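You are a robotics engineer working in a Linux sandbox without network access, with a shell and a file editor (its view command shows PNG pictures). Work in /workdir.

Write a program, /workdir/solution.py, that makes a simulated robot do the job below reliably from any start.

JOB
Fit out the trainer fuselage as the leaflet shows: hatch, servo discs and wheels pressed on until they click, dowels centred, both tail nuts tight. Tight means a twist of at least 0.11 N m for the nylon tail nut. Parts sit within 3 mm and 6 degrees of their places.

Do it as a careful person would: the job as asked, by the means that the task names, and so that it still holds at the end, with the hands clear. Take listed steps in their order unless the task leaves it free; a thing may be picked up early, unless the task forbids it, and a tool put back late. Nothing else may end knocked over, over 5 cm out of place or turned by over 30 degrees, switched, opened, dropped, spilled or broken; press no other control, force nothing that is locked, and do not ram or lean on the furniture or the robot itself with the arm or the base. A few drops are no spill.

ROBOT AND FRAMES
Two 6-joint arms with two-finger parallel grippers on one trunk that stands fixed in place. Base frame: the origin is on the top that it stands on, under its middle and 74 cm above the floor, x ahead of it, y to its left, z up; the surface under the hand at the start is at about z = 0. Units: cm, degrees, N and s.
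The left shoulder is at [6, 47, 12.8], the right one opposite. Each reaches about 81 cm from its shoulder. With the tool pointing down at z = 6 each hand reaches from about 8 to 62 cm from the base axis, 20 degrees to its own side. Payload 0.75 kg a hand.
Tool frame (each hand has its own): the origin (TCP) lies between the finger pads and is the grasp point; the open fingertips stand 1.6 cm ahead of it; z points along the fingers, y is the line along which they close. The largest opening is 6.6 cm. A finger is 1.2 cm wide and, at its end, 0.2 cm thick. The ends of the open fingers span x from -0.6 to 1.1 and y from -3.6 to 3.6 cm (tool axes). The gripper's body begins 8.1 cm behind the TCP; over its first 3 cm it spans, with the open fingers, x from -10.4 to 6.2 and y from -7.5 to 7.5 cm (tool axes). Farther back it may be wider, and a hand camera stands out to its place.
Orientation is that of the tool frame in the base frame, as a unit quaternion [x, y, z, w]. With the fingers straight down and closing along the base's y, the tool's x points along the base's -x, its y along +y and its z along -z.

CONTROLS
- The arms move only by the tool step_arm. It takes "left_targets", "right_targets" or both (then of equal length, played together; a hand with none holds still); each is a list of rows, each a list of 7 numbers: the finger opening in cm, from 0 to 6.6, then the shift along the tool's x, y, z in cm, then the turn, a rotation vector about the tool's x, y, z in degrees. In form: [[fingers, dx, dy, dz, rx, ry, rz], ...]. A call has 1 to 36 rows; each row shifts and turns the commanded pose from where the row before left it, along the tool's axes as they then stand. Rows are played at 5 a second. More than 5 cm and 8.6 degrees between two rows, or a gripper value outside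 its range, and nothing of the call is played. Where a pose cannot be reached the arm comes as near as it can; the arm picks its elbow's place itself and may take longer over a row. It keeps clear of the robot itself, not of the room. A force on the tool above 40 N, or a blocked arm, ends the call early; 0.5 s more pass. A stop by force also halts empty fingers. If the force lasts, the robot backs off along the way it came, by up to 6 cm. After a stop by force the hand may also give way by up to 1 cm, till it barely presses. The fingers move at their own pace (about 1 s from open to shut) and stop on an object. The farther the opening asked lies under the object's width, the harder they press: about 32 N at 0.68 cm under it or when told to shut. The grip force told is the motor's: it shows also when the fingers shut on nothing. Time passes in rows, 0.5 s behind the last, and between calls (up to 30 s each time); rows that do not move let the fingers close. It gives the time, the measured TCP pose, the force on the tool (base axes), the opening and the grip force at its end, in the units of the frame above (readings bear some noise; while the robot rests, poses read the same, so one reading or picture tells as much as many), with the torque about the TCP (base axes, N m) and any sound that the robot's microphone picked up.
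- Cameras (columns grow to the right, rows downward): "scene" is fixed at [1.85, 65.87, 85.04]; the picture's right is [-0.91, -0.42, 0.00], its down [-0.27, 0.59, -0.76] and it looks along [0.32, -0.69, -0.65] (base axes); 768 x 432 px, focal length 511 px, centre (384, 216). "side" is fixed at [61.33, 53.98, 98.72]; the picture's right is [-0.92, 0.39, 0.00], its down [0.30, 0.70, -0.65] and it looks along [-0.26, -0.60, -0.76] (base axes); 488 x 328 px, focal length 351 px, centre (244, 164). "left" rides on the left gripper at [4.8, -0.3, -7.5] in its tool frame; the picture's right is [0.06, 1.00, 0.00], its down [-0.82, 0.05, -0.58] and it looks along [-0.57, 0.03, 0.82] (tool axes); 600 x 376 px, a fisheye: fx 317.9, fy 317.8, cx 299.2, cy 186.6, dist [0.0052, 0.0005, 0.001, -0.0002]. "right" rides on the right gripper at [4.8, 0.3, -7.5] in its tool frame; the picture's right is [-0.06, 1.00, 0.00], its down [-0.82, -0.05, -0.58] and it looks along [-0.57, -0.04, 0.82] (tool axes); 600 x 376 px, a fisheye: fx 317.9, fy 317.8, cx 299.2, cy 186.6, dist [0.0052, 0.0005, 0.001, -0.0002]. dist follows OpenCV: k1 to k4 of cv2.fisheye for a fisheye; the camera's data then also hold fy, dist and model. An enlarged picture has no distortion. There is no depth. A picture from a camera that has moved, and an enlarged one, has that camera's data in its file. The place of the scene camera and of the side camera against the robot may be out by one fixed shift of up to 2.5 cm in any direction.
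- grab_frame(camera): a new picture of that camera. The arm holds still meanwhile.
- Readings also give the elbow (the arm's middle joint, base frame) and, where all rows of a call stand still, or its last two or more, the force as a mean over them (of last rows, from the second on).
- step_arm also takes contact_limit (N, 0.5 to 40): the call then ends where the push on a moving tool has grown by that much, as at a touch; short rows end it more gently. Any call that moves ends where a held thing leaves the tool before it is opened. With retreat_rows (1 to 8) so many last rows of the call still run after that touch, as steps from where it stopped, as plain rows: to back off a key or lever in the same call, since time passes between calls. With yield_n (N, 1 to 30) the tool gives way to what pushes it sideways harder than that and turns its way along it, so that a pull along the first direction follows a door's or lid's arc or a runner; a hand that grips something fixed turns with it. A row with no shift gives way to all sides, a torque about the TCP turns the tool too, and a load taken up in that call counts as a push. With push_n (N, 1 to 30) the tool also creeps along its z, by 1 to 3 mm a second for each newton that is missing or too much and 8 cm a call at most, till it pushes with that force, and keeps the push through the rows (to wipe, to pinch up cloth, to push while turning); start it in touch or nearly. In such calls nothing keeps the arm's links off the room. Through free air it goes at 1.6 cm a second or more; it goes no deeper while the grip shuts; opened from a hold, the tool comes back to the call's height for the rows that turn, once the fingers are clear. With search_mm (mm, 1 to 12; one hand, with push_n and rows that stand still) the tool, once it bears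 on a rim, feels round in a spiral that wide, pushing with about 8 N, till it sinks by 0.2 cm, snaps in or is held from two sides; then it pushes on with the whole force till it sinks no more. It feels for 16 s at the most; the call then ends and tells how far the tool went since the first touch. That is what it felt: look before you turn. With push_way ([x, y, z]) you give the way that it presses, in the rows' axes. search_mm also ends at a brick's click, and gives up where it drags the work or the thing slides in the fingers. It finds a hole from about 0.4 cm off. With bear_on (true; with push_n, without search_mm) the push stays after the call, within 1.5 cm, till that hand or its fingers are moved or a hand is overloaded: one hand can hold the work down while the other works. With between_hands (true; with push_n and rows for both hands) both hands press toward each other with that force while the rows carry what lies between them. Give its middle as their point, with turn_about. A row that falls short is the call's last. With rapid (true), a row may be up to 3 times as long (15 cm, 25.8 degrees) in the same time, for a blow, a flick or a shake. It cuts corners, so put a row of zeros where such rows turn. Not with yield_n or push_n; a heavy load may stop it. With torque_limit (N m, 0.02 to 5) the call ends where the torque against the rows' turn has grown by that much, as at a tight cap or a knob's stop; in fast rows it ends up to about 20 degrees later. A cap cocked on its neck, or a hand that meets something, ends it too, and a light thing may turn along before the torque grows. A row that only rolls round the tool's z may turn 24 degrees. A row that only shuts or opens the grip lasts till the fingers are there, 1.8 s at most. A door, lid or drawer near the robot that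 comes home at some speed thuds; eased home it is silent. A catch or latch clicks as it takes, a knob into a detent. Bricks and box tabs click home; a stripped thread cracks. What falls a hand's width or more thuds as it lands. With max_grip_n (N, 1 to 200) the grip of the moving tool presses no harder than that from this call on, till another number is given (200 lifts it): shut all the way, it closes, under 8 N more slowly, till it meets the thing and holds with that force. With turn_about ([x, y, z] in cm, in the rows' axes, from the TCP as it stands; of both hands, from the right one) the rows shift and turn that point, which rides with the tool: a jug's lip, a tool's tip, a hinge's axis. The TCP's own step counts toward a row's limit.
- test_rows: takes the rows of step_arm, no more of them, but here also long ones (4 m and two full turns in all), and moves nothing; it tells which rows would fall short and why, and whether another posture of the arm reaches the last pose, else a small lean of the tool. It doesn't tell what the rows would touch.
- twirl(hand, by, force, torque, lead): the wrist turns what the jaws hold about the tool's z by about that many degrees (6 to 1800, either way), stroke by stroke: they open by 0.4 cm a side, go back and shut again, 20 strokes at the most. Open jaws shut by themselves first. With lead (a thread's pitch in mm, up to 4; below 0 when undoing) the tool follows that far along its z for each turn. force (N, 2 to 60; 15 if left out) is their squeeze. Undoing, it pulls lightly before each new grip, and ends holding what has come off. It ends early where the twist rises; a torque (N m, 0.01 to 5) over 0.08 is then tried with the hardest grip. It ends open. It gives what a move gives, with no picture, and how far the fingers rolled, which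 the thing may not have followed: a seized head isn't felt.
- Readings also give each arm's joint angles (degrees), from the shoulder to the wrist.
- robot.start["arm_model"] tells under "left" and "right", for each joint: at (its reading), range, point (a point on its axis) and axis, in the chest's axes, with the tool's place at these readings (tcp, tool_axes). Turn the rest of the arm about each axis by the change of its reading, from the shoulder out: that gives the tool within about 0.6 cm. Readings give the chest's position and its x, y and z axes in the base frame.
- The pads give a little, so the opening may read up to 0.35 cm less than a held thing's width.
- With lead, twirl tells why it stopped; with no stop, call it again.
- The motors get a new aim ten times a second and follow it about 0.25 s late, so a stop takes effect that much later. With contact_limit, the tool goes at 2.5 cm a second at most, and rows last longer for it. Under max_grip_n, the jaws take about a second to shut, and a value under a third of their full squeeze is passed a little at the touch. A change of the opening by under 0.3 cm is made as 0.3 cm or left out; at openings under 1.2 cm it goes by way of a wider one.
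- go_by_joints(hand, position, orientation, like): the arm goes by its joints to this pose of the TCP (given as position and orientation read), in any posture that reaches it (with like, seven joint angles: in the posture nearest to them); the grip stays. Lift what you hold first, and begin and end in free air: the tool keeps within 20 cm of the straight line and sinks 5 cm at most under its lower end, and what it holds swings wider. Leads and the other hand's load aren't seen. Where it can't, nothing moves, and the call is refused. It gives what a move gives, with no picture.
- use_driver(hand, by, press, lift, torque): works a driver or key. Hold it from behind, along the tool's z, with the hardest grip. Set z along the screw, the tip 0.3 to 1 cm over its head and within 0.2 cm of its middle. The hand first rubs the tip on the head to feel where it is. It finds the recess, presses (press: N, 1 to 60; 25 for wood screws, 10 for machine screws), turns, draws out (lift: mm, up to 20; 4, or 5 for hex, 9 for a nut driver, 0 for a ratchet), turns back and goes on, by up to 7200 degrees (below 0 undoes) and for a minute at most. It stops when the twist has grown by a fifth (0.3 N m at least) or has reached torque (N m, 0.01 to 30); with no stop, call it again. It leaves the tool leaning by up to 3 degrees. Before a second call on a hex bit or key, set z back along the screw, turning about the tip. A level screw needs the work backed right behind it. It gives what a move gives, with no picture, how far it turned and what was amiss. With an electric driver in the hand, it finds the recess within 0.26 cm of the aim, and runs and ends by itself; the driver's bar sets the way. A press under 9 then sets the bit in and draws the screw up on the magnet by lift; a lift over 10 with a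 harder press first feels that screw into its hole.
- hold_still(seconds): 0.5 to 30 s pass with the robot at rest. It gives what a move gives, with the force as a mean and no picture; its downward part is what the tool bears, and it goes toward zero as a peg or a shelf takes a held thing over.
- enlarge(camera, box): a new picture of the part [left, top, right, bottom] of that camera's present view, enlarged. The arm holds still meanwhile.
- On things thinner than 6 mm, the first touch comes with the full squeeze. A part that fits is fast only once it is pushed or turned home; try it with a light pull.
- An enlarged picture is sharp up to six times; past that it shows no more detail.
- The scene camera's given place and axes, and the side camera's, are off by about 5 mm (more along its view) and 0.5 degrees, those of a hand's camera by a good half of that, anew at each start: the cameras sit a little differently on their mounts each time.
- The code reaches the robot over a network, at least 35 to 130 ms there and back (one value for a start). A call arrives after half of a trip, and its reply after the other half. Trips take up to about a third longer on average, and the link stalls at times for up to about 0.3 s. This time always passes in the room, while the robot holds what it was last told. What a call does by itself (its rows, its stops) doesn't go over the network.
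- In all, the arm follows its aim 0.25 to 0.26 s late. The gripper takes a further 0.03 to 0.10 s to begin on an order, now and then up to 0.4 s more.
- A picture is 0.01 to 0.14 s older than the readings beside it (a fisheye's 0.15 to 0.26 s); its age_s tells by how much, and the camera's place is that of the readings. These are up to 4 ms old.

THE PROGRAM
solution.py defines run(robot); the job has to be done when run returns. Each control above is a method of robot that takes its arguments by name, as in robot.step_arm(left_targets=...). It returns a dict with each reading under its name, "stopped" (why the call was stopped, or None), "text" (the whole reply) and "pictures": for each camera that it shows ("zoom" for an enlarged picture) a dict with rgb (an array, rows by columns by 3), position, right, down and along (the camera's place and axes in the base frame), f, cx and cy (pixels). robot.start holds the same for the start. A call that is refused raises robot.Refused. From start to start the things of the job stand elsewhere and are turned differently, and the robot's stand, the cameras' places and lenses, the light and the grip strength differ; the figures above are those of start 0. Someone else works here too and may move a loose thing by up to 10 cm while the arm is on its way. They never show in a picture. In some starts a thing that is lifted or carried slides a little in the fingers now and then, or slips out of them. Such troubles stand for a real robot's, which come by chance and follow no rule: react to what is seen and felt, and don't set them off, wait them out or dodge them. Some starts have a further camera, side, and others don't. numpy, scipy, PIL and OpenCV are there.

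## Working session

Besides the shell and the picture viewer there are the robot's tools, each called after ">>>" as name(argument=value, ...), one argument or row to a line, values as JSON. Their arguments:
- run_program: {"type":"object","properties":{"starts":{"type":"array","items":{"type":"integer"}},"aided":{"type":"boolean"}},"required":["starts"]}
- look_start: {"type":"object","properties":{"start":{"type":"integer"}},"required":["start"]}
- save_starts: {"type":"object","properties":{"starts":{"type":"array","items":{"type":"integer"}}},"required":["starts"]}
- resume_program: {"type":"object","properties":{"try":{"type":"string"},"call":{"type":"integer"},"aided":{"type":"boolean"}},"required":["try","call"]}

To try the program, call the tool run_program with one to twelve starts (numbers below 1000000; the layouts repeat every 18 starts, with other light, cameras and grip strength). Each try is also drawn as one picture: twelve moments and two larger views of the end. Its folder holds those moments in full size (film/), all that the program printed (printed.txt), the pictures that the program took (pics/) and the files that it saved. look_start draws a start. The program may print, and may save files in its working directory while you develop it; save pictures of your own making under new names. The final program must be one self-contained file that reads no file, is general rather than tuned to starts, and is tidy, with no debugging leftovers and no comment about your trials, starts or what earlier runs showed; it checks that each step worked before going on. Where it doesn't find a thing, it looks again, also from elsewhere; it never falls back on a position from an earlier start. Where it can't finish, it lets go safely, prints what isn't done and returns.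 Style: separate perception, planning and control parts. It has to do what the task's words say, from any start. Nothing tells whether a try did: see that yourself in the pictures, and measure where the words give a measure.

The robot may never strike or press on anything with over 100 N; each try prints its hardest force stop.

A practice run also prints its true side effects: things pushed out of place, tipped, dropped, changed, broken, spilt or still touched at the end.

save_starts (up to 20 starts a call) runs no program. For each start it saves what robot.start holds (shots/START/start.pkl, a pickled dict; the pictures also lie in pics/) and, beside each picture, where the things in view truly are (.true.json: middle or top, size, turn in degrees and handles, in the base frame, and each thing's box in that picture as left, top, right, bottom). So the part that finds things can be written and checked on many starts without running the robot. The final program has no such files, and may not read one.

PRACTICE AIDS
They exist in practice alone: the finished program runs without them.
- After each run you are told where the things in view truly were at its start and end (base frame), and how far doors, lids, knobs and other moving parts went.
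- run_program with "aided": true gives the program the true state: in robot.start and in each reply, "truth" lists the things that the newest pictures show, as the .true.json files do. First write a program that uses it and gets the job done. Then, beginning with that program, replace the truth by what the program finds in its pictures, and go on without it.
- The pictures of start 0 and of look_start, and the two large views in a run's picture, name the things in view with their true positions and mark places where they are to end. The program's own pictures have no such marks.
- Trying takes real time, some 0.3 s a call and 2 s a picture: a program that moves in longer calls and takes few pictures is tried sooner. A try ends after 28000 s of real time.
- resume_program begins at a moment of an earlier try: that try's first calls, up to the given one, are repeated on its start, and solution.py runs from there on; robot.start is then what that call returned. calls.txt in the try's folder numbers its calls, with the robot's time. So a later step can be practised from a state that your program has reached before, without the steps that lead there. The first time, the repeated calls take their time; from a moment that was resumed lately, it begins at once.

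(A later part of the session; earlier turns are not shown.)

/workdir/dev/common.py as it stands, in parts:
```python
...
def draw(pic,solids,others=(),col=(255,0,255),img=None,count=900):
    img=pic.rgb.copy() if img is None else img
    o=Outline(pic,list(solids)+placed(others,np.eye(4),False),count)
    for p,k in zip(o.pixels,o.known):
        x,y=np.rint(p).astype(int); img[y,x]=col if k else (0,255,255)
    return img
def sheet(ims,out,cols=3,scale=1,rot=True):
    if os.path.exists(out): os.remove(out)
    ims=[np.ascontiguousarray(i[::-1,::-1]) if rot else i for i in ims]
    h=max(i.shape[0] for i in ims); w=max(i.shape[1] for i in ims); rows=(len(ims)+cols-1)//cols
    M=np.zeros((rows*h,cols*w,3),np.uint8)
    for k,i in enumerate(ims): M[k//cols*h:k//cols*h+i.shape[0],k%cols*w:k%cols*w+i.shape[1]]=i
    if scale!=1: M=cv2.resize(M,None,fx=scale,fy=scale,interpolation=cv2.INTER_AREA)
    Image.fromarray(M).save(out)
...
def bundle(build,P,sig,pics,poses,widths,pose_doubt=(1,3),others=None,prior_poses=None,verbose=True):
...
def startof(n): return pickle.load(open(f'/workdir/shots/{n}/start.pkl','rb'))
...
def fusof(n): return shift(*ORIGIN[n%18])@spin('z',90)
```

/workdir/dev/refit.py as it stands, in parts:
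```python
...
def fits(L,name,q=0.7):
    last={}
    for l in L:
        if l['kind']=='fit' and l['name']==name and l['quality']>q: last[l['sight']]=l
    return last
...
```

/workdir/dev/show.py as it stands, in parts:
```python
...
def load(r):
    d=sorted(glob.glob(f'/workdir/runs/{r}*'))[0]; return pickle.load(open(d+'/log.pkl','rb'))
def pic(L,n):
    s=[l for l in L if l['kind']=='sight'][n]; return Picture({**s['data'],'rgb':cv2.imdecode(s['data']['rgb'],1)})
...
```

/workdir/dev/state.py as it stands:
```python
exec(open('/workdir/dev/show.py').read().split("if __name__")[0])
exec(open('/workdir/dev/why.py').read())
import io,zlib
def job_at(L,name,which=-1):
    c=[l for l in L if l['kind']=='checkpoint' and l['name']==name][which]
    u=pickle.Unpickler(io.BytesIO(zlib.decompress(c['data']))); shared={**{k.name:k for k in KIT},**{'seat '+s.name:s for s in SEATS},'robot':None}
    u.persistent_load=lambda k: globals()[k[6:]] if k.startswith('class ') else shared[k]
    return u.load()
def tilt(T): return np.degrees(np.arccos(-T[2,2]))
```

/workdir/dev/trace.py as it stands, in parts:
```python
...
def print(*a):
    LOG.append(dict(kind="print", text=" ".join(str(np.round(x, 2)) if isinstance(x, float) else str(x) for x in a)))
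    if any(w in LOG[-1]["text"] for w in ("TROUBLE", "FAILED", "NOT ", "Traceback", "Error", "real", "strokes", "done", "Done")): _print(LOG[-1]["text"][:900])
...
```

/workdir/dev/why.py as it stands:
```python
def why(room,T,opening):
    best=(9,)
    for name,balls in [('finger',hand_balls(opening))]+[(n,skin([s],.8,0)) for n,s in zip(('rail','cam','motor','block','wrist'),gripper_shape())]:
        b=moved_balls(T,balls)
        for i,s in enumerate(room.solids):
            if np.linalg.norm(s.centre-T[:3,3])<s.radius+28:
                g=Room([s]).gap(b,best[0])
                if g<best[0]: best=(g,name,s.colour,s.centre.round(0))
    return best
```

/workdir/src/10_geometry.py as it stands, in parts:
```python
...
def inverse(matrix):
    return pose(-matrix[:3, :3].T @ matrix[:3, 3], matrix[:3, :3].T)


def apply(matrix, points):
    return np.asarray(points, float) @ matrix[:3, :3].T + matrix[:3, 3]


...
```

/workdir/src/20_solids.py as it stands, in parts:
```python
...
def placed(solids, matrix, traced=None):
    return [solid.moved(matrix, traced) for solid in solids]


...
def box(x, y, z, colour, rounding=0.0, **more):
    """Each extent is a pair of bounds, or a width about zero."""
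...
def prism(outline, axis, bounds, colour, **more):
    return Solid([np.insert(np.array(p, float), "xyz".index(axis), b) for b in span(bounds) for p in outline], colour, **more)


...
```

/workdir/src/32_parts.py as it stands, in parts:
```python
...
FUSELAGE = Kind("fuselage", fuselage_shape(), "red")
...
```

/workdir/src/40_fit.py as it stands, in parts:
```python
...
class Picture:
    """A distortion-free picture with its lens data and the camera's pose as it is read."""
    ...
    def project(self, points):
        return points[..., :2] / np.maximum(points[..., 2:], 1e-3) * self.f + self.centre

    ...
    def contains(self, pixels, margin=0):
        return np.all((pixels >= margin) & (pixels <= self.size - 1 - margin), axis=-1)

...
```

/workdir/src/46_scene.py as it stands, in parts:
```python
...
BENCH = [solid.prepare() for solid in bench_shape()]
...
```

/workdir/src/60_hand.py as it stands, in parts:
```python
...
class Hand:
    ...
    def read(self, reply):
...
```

View /workdir/v/a.png

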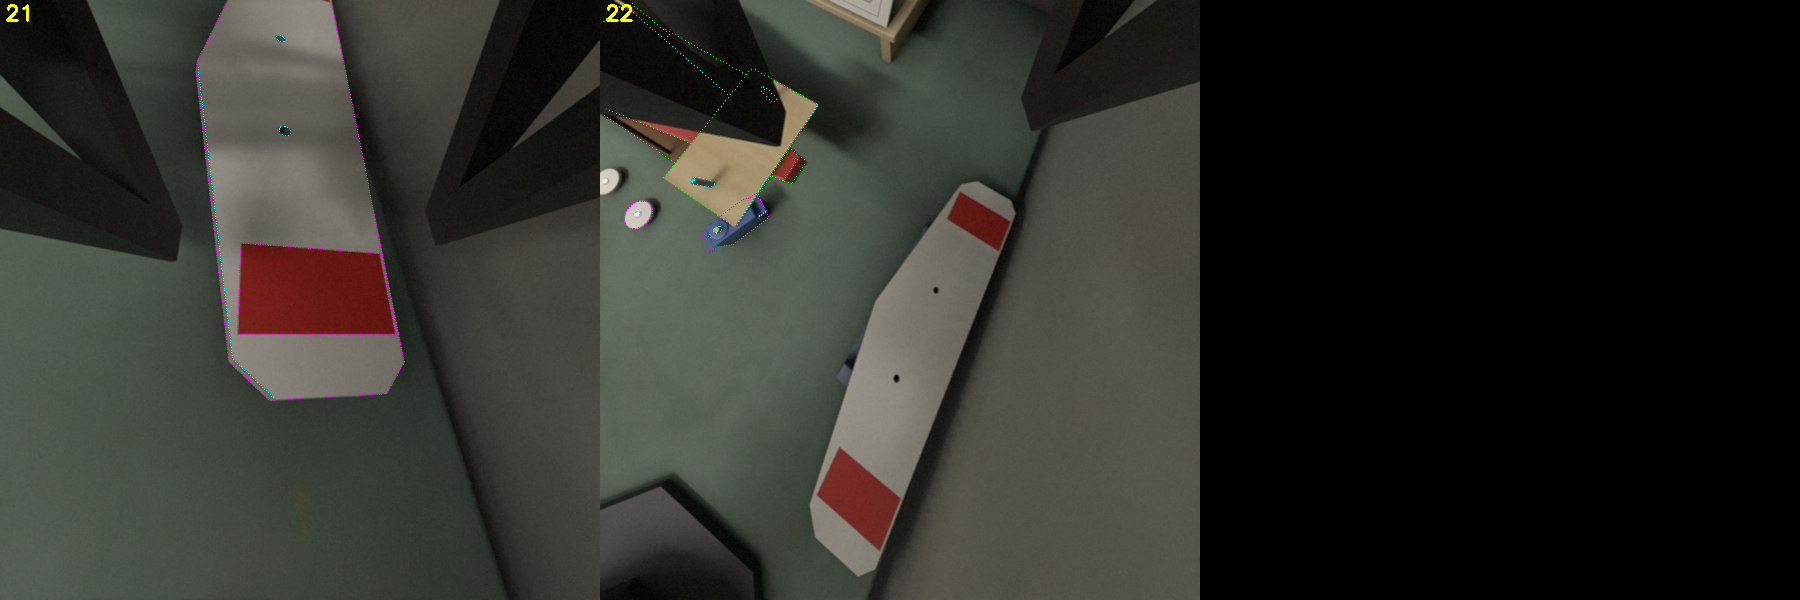

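```bash
cd /workdir && cat > /tmp/a.py <<'E'
exec(open('/workdir/dev/state.py').read())
ims=[]
for n in (0,5,7):
    st=startof(n); p=Picture(st['pictures']['scene']); V=inverse(p.camera)@fusof(n)
    img=draw(p,placed(BENCH[3:4],V)); c=p.project(apply(V,[-30,-20,15])).astype(int)
    ims.append(cv2.resize(img[max(0,c[1]-110):c[1]+130,c[0]-150:c[0]+130],None,fx=2.2,fy=2.2,interpolation=cv2.INTER_CUBIC))
sheet(ims,'/workdir/v/a.png',3,1,rot=False)
E
python /tmp/a.py
```

```text
(no output)
```

View /workdir/v/a.png

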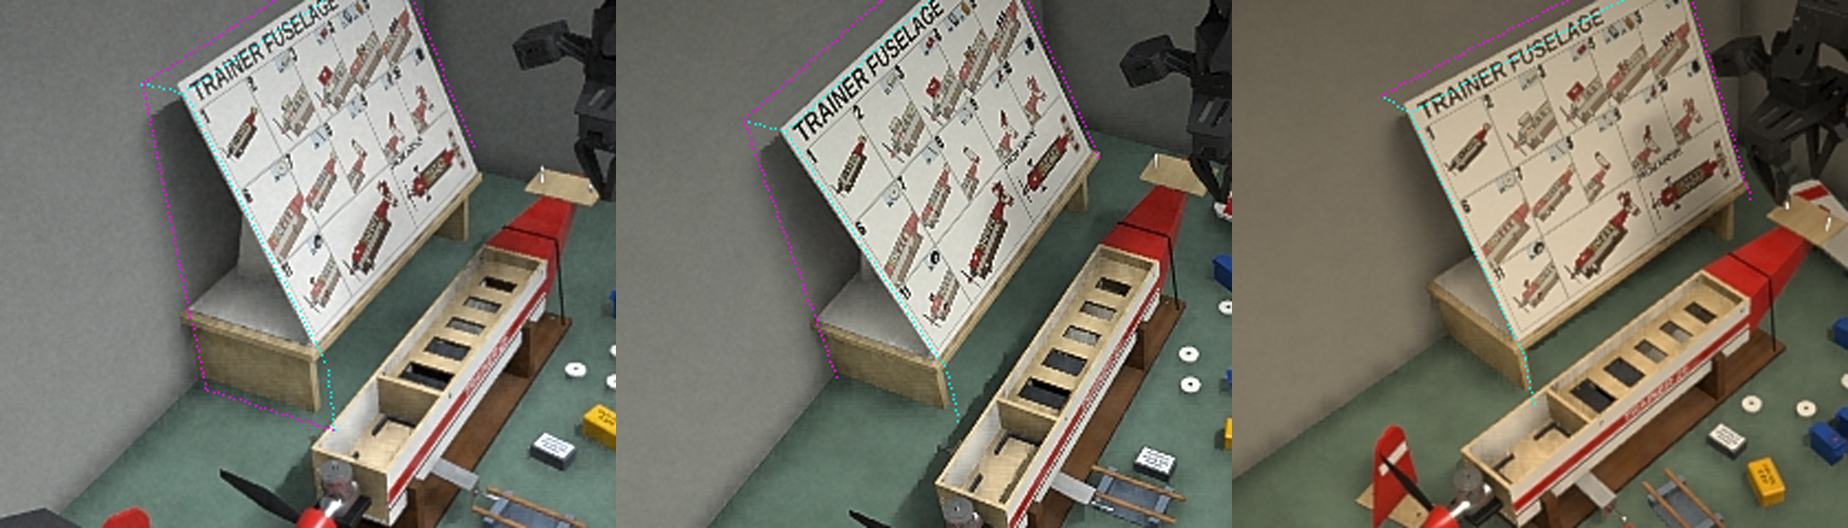

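```bash
cd /workdir && cat dev/refit.py dev/prop.py; cat > /tmp/a.py <<'E'
exec(open('/workdir/dev/state.py').read())
ims=[]
for r in ('024_start4','024_start5','024_start7'):
    L=load(r); S=[l for l in L if l['kind']=='sight']
    for n in (0,2):
        p=pic(L,n); V=inverse(S[n+1]['camera']) ; 
        f=[l for l in L if l['kind']=='fit' and l['sight']==n and l['name']=='fuselage'][-1]
        ims.append(draw(p,placed(BENCH[3:4],f['pose'])))
sheet(ims,'/workdir/v/a.png',3,1)
E
python /tmp/a.py
```

```text
exec(open('/workdir/dev/show.py').read().split("if __name__")[0])
def fits(L,name,q=0.7):
    last={}
    for l in L:
        if l['kind']=='fit' and l['name']==name and l['quality']>q: last[l['sight']]=l
    return last
def sights(L): return [l for l in L if l['kind']=='sight']
if __name__=='__main__':
    L=load('023_start5'); F=fits(L,'tailplane',.75); print(list(F))
    def build(P):
        return [prism(mirrored([(P.a,0),(P.b,P.by),(P.c,13),(P.d,13),(P.e,P.ey),(P.f,0)]),'z',(0,.6),'white'),
          *[box((P.r0,P.r1),(s*P.ry0,s*P.ry1),(.5,.604),'red') for s in(1,-1)],*[bore(P.r,(0,s*P.hy),.6) for s in(1,-1)]]
    P=dict(a=4.0,b=1.8,by=12,c=.6,d=-2.8,e=-3.6,ey=12.2,f=-3.59,r0=-3.5,r1=1.7,ry0=8.6,ry1=11.4,r=.26,hy=3.3)
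    ns=list(F); pics=[pic(L,n) for n in ns]; poses=[F[n]['pose']@shift(.3) for n in ns]
    L2=load([r for r in sorted(os.listdir('/workdir/runs')) if r.startswith('020')][0])
    for r in [r for r in sorted(os.listdir('/workdir/runs')) if r.startswith('020')]:
        L2=load(r); F2=fits(L2,'tailplane',.75); pics+=[pic(L2,n) for n in F2]; poses+=[F2[n]['pose']@shift(.3) for n in F2]
    bundle(build,P,{'*':.1,'f':.02},pics,poses,(4,2,1.5,1))
    L=load('023_start3'); F=fits(L,'fuselage',.55); print({n:(round(l['quality'],2),l['count']) for n,l in F.items()})
exec(open('/workdir/dev/refit.py').read().split("if __name__=='__main__':\n    L=load('023")[0])
pics=[];poses=[];pri=[]
for r in ['023_start2','023_start3','023_start5','023_start13']:
    L=load(r); F=fits(L,'fuselage',.7)
    for n,l in F.items():
        p=pic(L,n)
        if n<7 and p.contains(p.project(apply(l['pose'],[[6.4,8,10],[6.4,-8,10]])),10).any():
            pics.append(p); poses.append(l['pose']); pri.append((l['pose'],l['covariance']))
print(len(pics))
def build(P):
    s=[]
    for side in(1,-1):
        T=shift(P.x,0,P.z)@spin('x',P.a+(0 if side>0 else 180))@spin('y',P.t)
        ang=np.radians(np.arange(0,360,15))
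        pts=[(P.h*k,P.c+P.l*np.cos(a),P.w*np.sin(a)) for a in ang for k in(1,-1)]
        s.append(Solid(apply(T,pts),'black'))
    return s
P,poses=bundle(build,dict(x=6.4,z=10,a=0,t=0,h=.08,c=6.5,l=6.2,w=1),{'*':.5,'a':5,'t':15,'h':.03},pics,poses,(10,8,6,4,3,2,1.5,1),prior_poses=pri,others=[placed([s for s in FUSELAGE.solids if s.colour!='black'],T) for T in poses])
sheet([draw(p,placed(build(P),T),img=(255*(p.rgb/255.)**.7).astype(np.uint8)) for p,T in list(zip(pics,poses))[:6]],'/workdir/v/a.png',3,.75)
```

View /workdir/v/a.png

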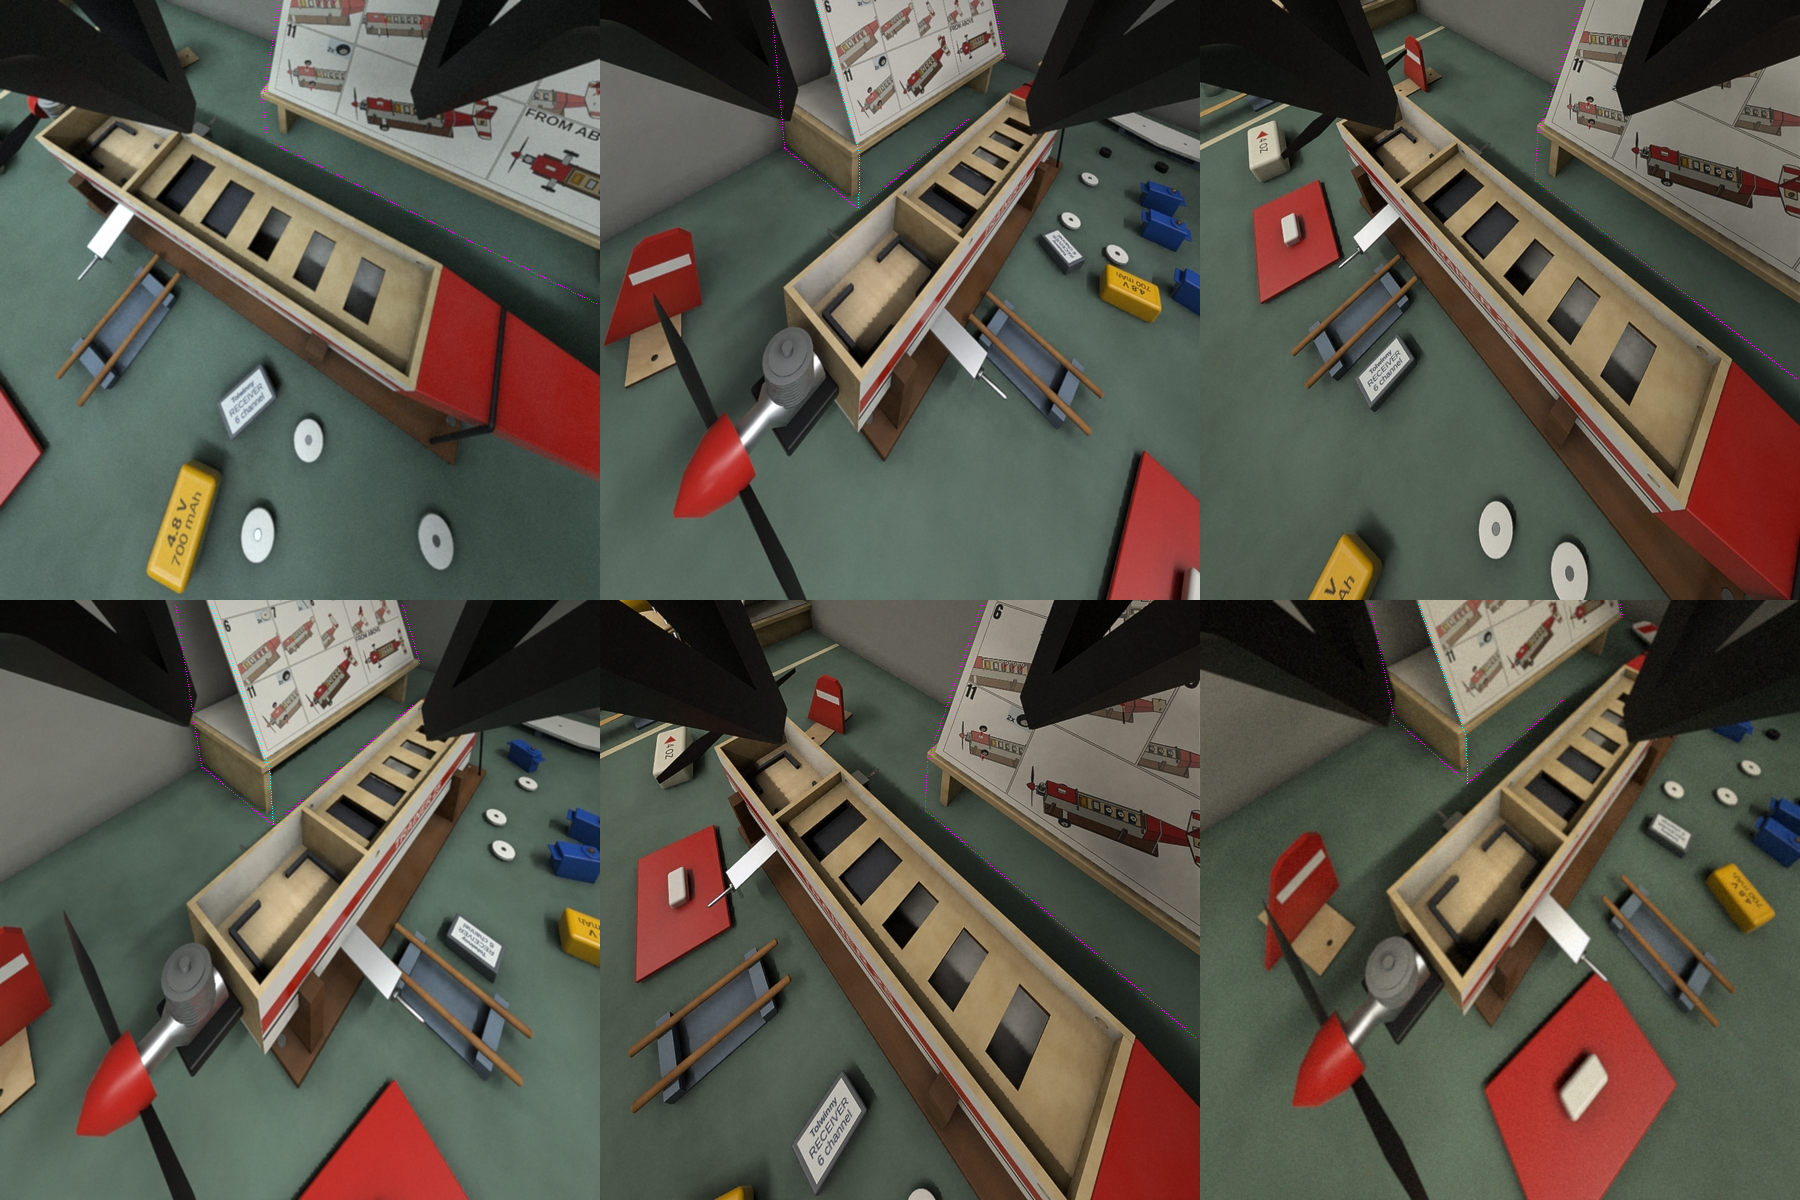

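```bash
cd /workdir && cat > dev/easel.py <<'E'
exec(open('/workdir/dev/refit.py').read().split("if __name__=='__main__':\n    L=load('023")[0])
pics=[];poses=[];pri=[]
for r in ['023_start2','023_start3','024_start4','024_start5','024_start7','024_start6']:
    L=load(r); F=fits(L,'fuselage',.6)
    for n,l in F.items():
        p=pic(L,n)
        if n<4 and p.contains(p.project(apply(l['pose'],[-16.5,-13,8])),10):
            pics.append(p); poses.append(l['pose']); pri.append((l['pose'],l['covariance']))
print(len(pics))
def build(P):
    t=np.radians(P.t); d=np.array([-np.sin(t),np.cos(t)]); nrm=np.array([-np.cos(t),-np.sin(t)])*.3; b=np.array([P.by,P.z1])
    return [box((-58.3,P.x),(-30,P.y),(P.z0,P.z1),'ply'),box((P.lx0,P.lx1),(-29,P.ly),(0,P.z0),'ply'),prism([b,b+32*d,b+32*d+nrm,b+nrm],'x',(-58,P.bx),'white')]
P,poses=bundle(build,dict(x=-16.5,y=-13.2,z0=7,z1=8,lx0=-18,lx1=-17,ly=-14,by=-13.6,t=23,bx=-16.8),{'*':.7,'t':3},pics,poses,(10,8,6,4,3,2,1.5,1),prior_poses=pri,others=[placed(FUSELAGE.solids,T) for T in poses])
def crop(p,T):
    img=draw(p,placed(build(P),T),img=(255*(p.rgb/255.)**.7).astype(np.uint8)); x,y=p.project(apply(T,[-16.5,-13,8])).astype(int).clip(110,480)
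    return cv2.resize(img[y-110:y+110,x-110:x+110],None,fx=2,fy=2,interpolation=cv2.INTER_NEAREST)
sheet([crop(p,T) for p,T in list(zip(pics,poses))[:8]],'/workdir/v/a.png',4,1)
E
python dev/easel.py
```

```text
24
quality [0.85 0.5  0.81 0.18 0.76 0.44 0.76 0.23 0.86 0.76 0.66 0.14 0.59 0.38 0.53 0.27 0.88 0.43 0.76 0.17 0.75 0.41 0.76 0.26]
x=-15.069, y=-12.527, z0=10.520(±0.02), z1=10.540, lx0=-18.101(±0.02), lx1=-16.946, ly=-15.072, by=-13.823, t=23.590(±0.12), bx=-16.451
```

View /workdir/v/a.png

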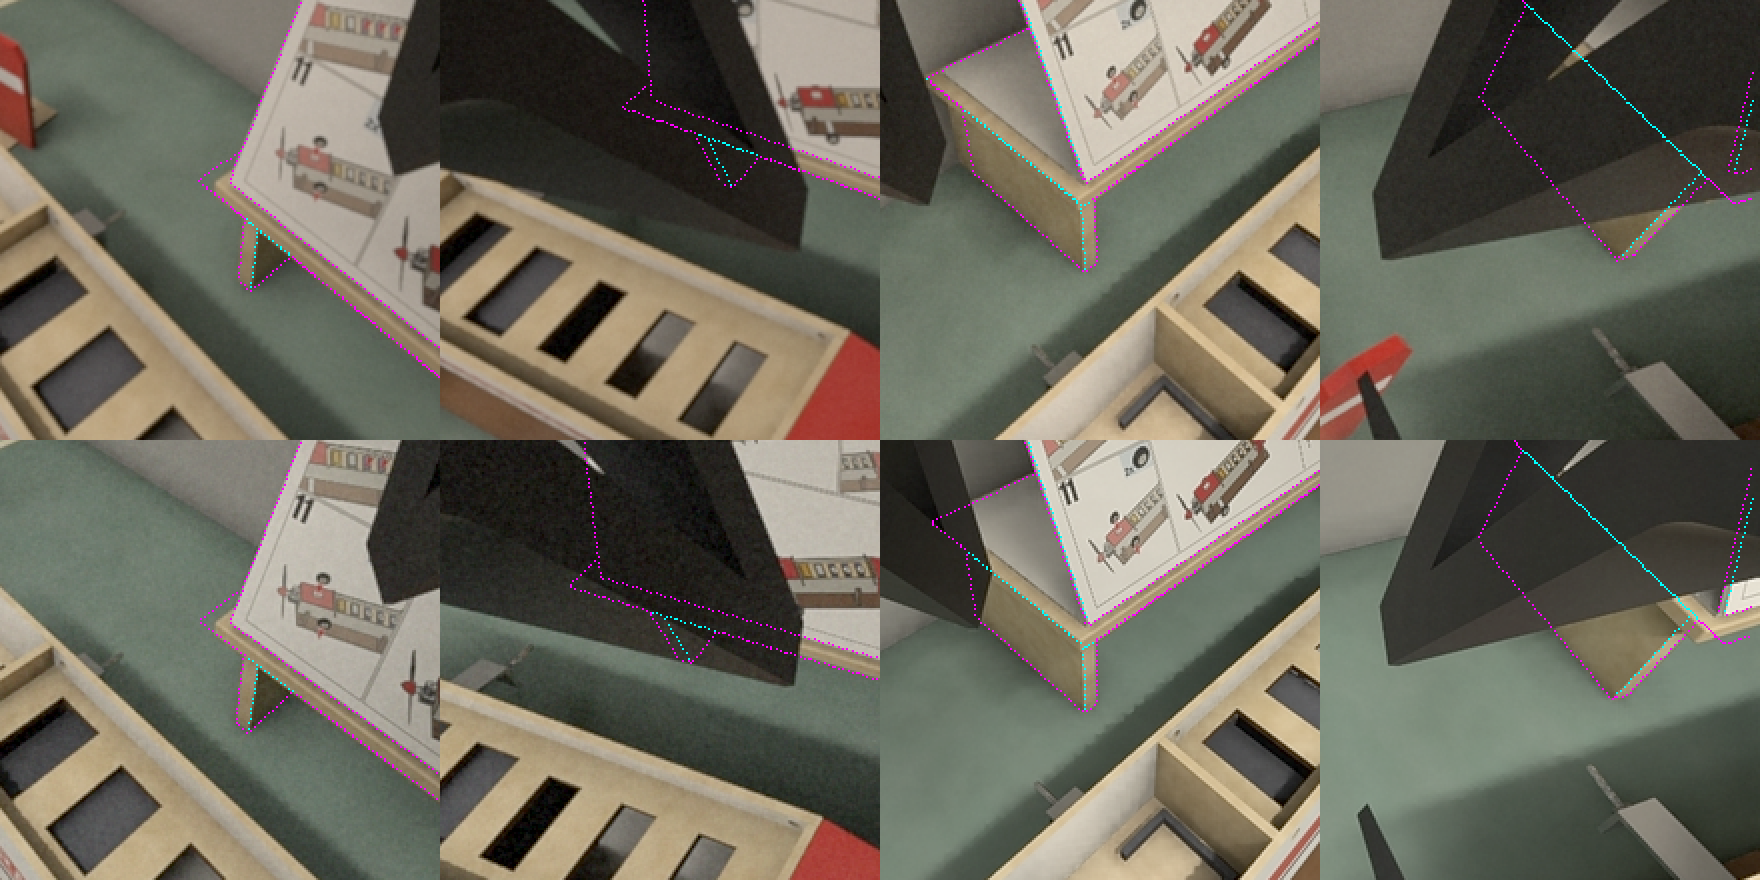

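```bash
cd /workdir && sed -i 's/dict(x=-16.5,y=-13.2,z0=7,z1=8,lx0=-18,lx1=-17,ly=-14,by=-13.6,t=23,bx=-16.8),{.\*.:.7,.t.:3},pics,poses,(10,8,6,4,3,2,1.5,1)/dict(x=-16,y=-13.6,z0=8.8,z1=10,lx0=-18.1,lx1=-16.95,ly=-15.07,by=-14,t=23.6,bx=-16.45,bz=10.2),{"*":.3,"t":1},pics,poses,(3,2,2,1.5,1)/; s/b=np.array(\[P.by,P.z1\])/b=np.array([P.by,P.bz])/; s/if n<4 and/if n in (0,2) and/' dev/easel.py && python dev/easel.py
```

```text
12
quality [0.86 0.74 0.88 0.72 0.88 0.73 0.66 0.59 0.9  0.68 0.87 0.72]
x=-15.911(±0.02), y=-13.290, z0=9.278(±0.03), z1=10.664(±0.03), lx0=-18.076(±0.02), lx1=-16.935, ly=-15.096(±0.02), by=-13.741(±0.02), t=24.214(±0.17), bx=-16.480, bz=10.653(±0.03)
```

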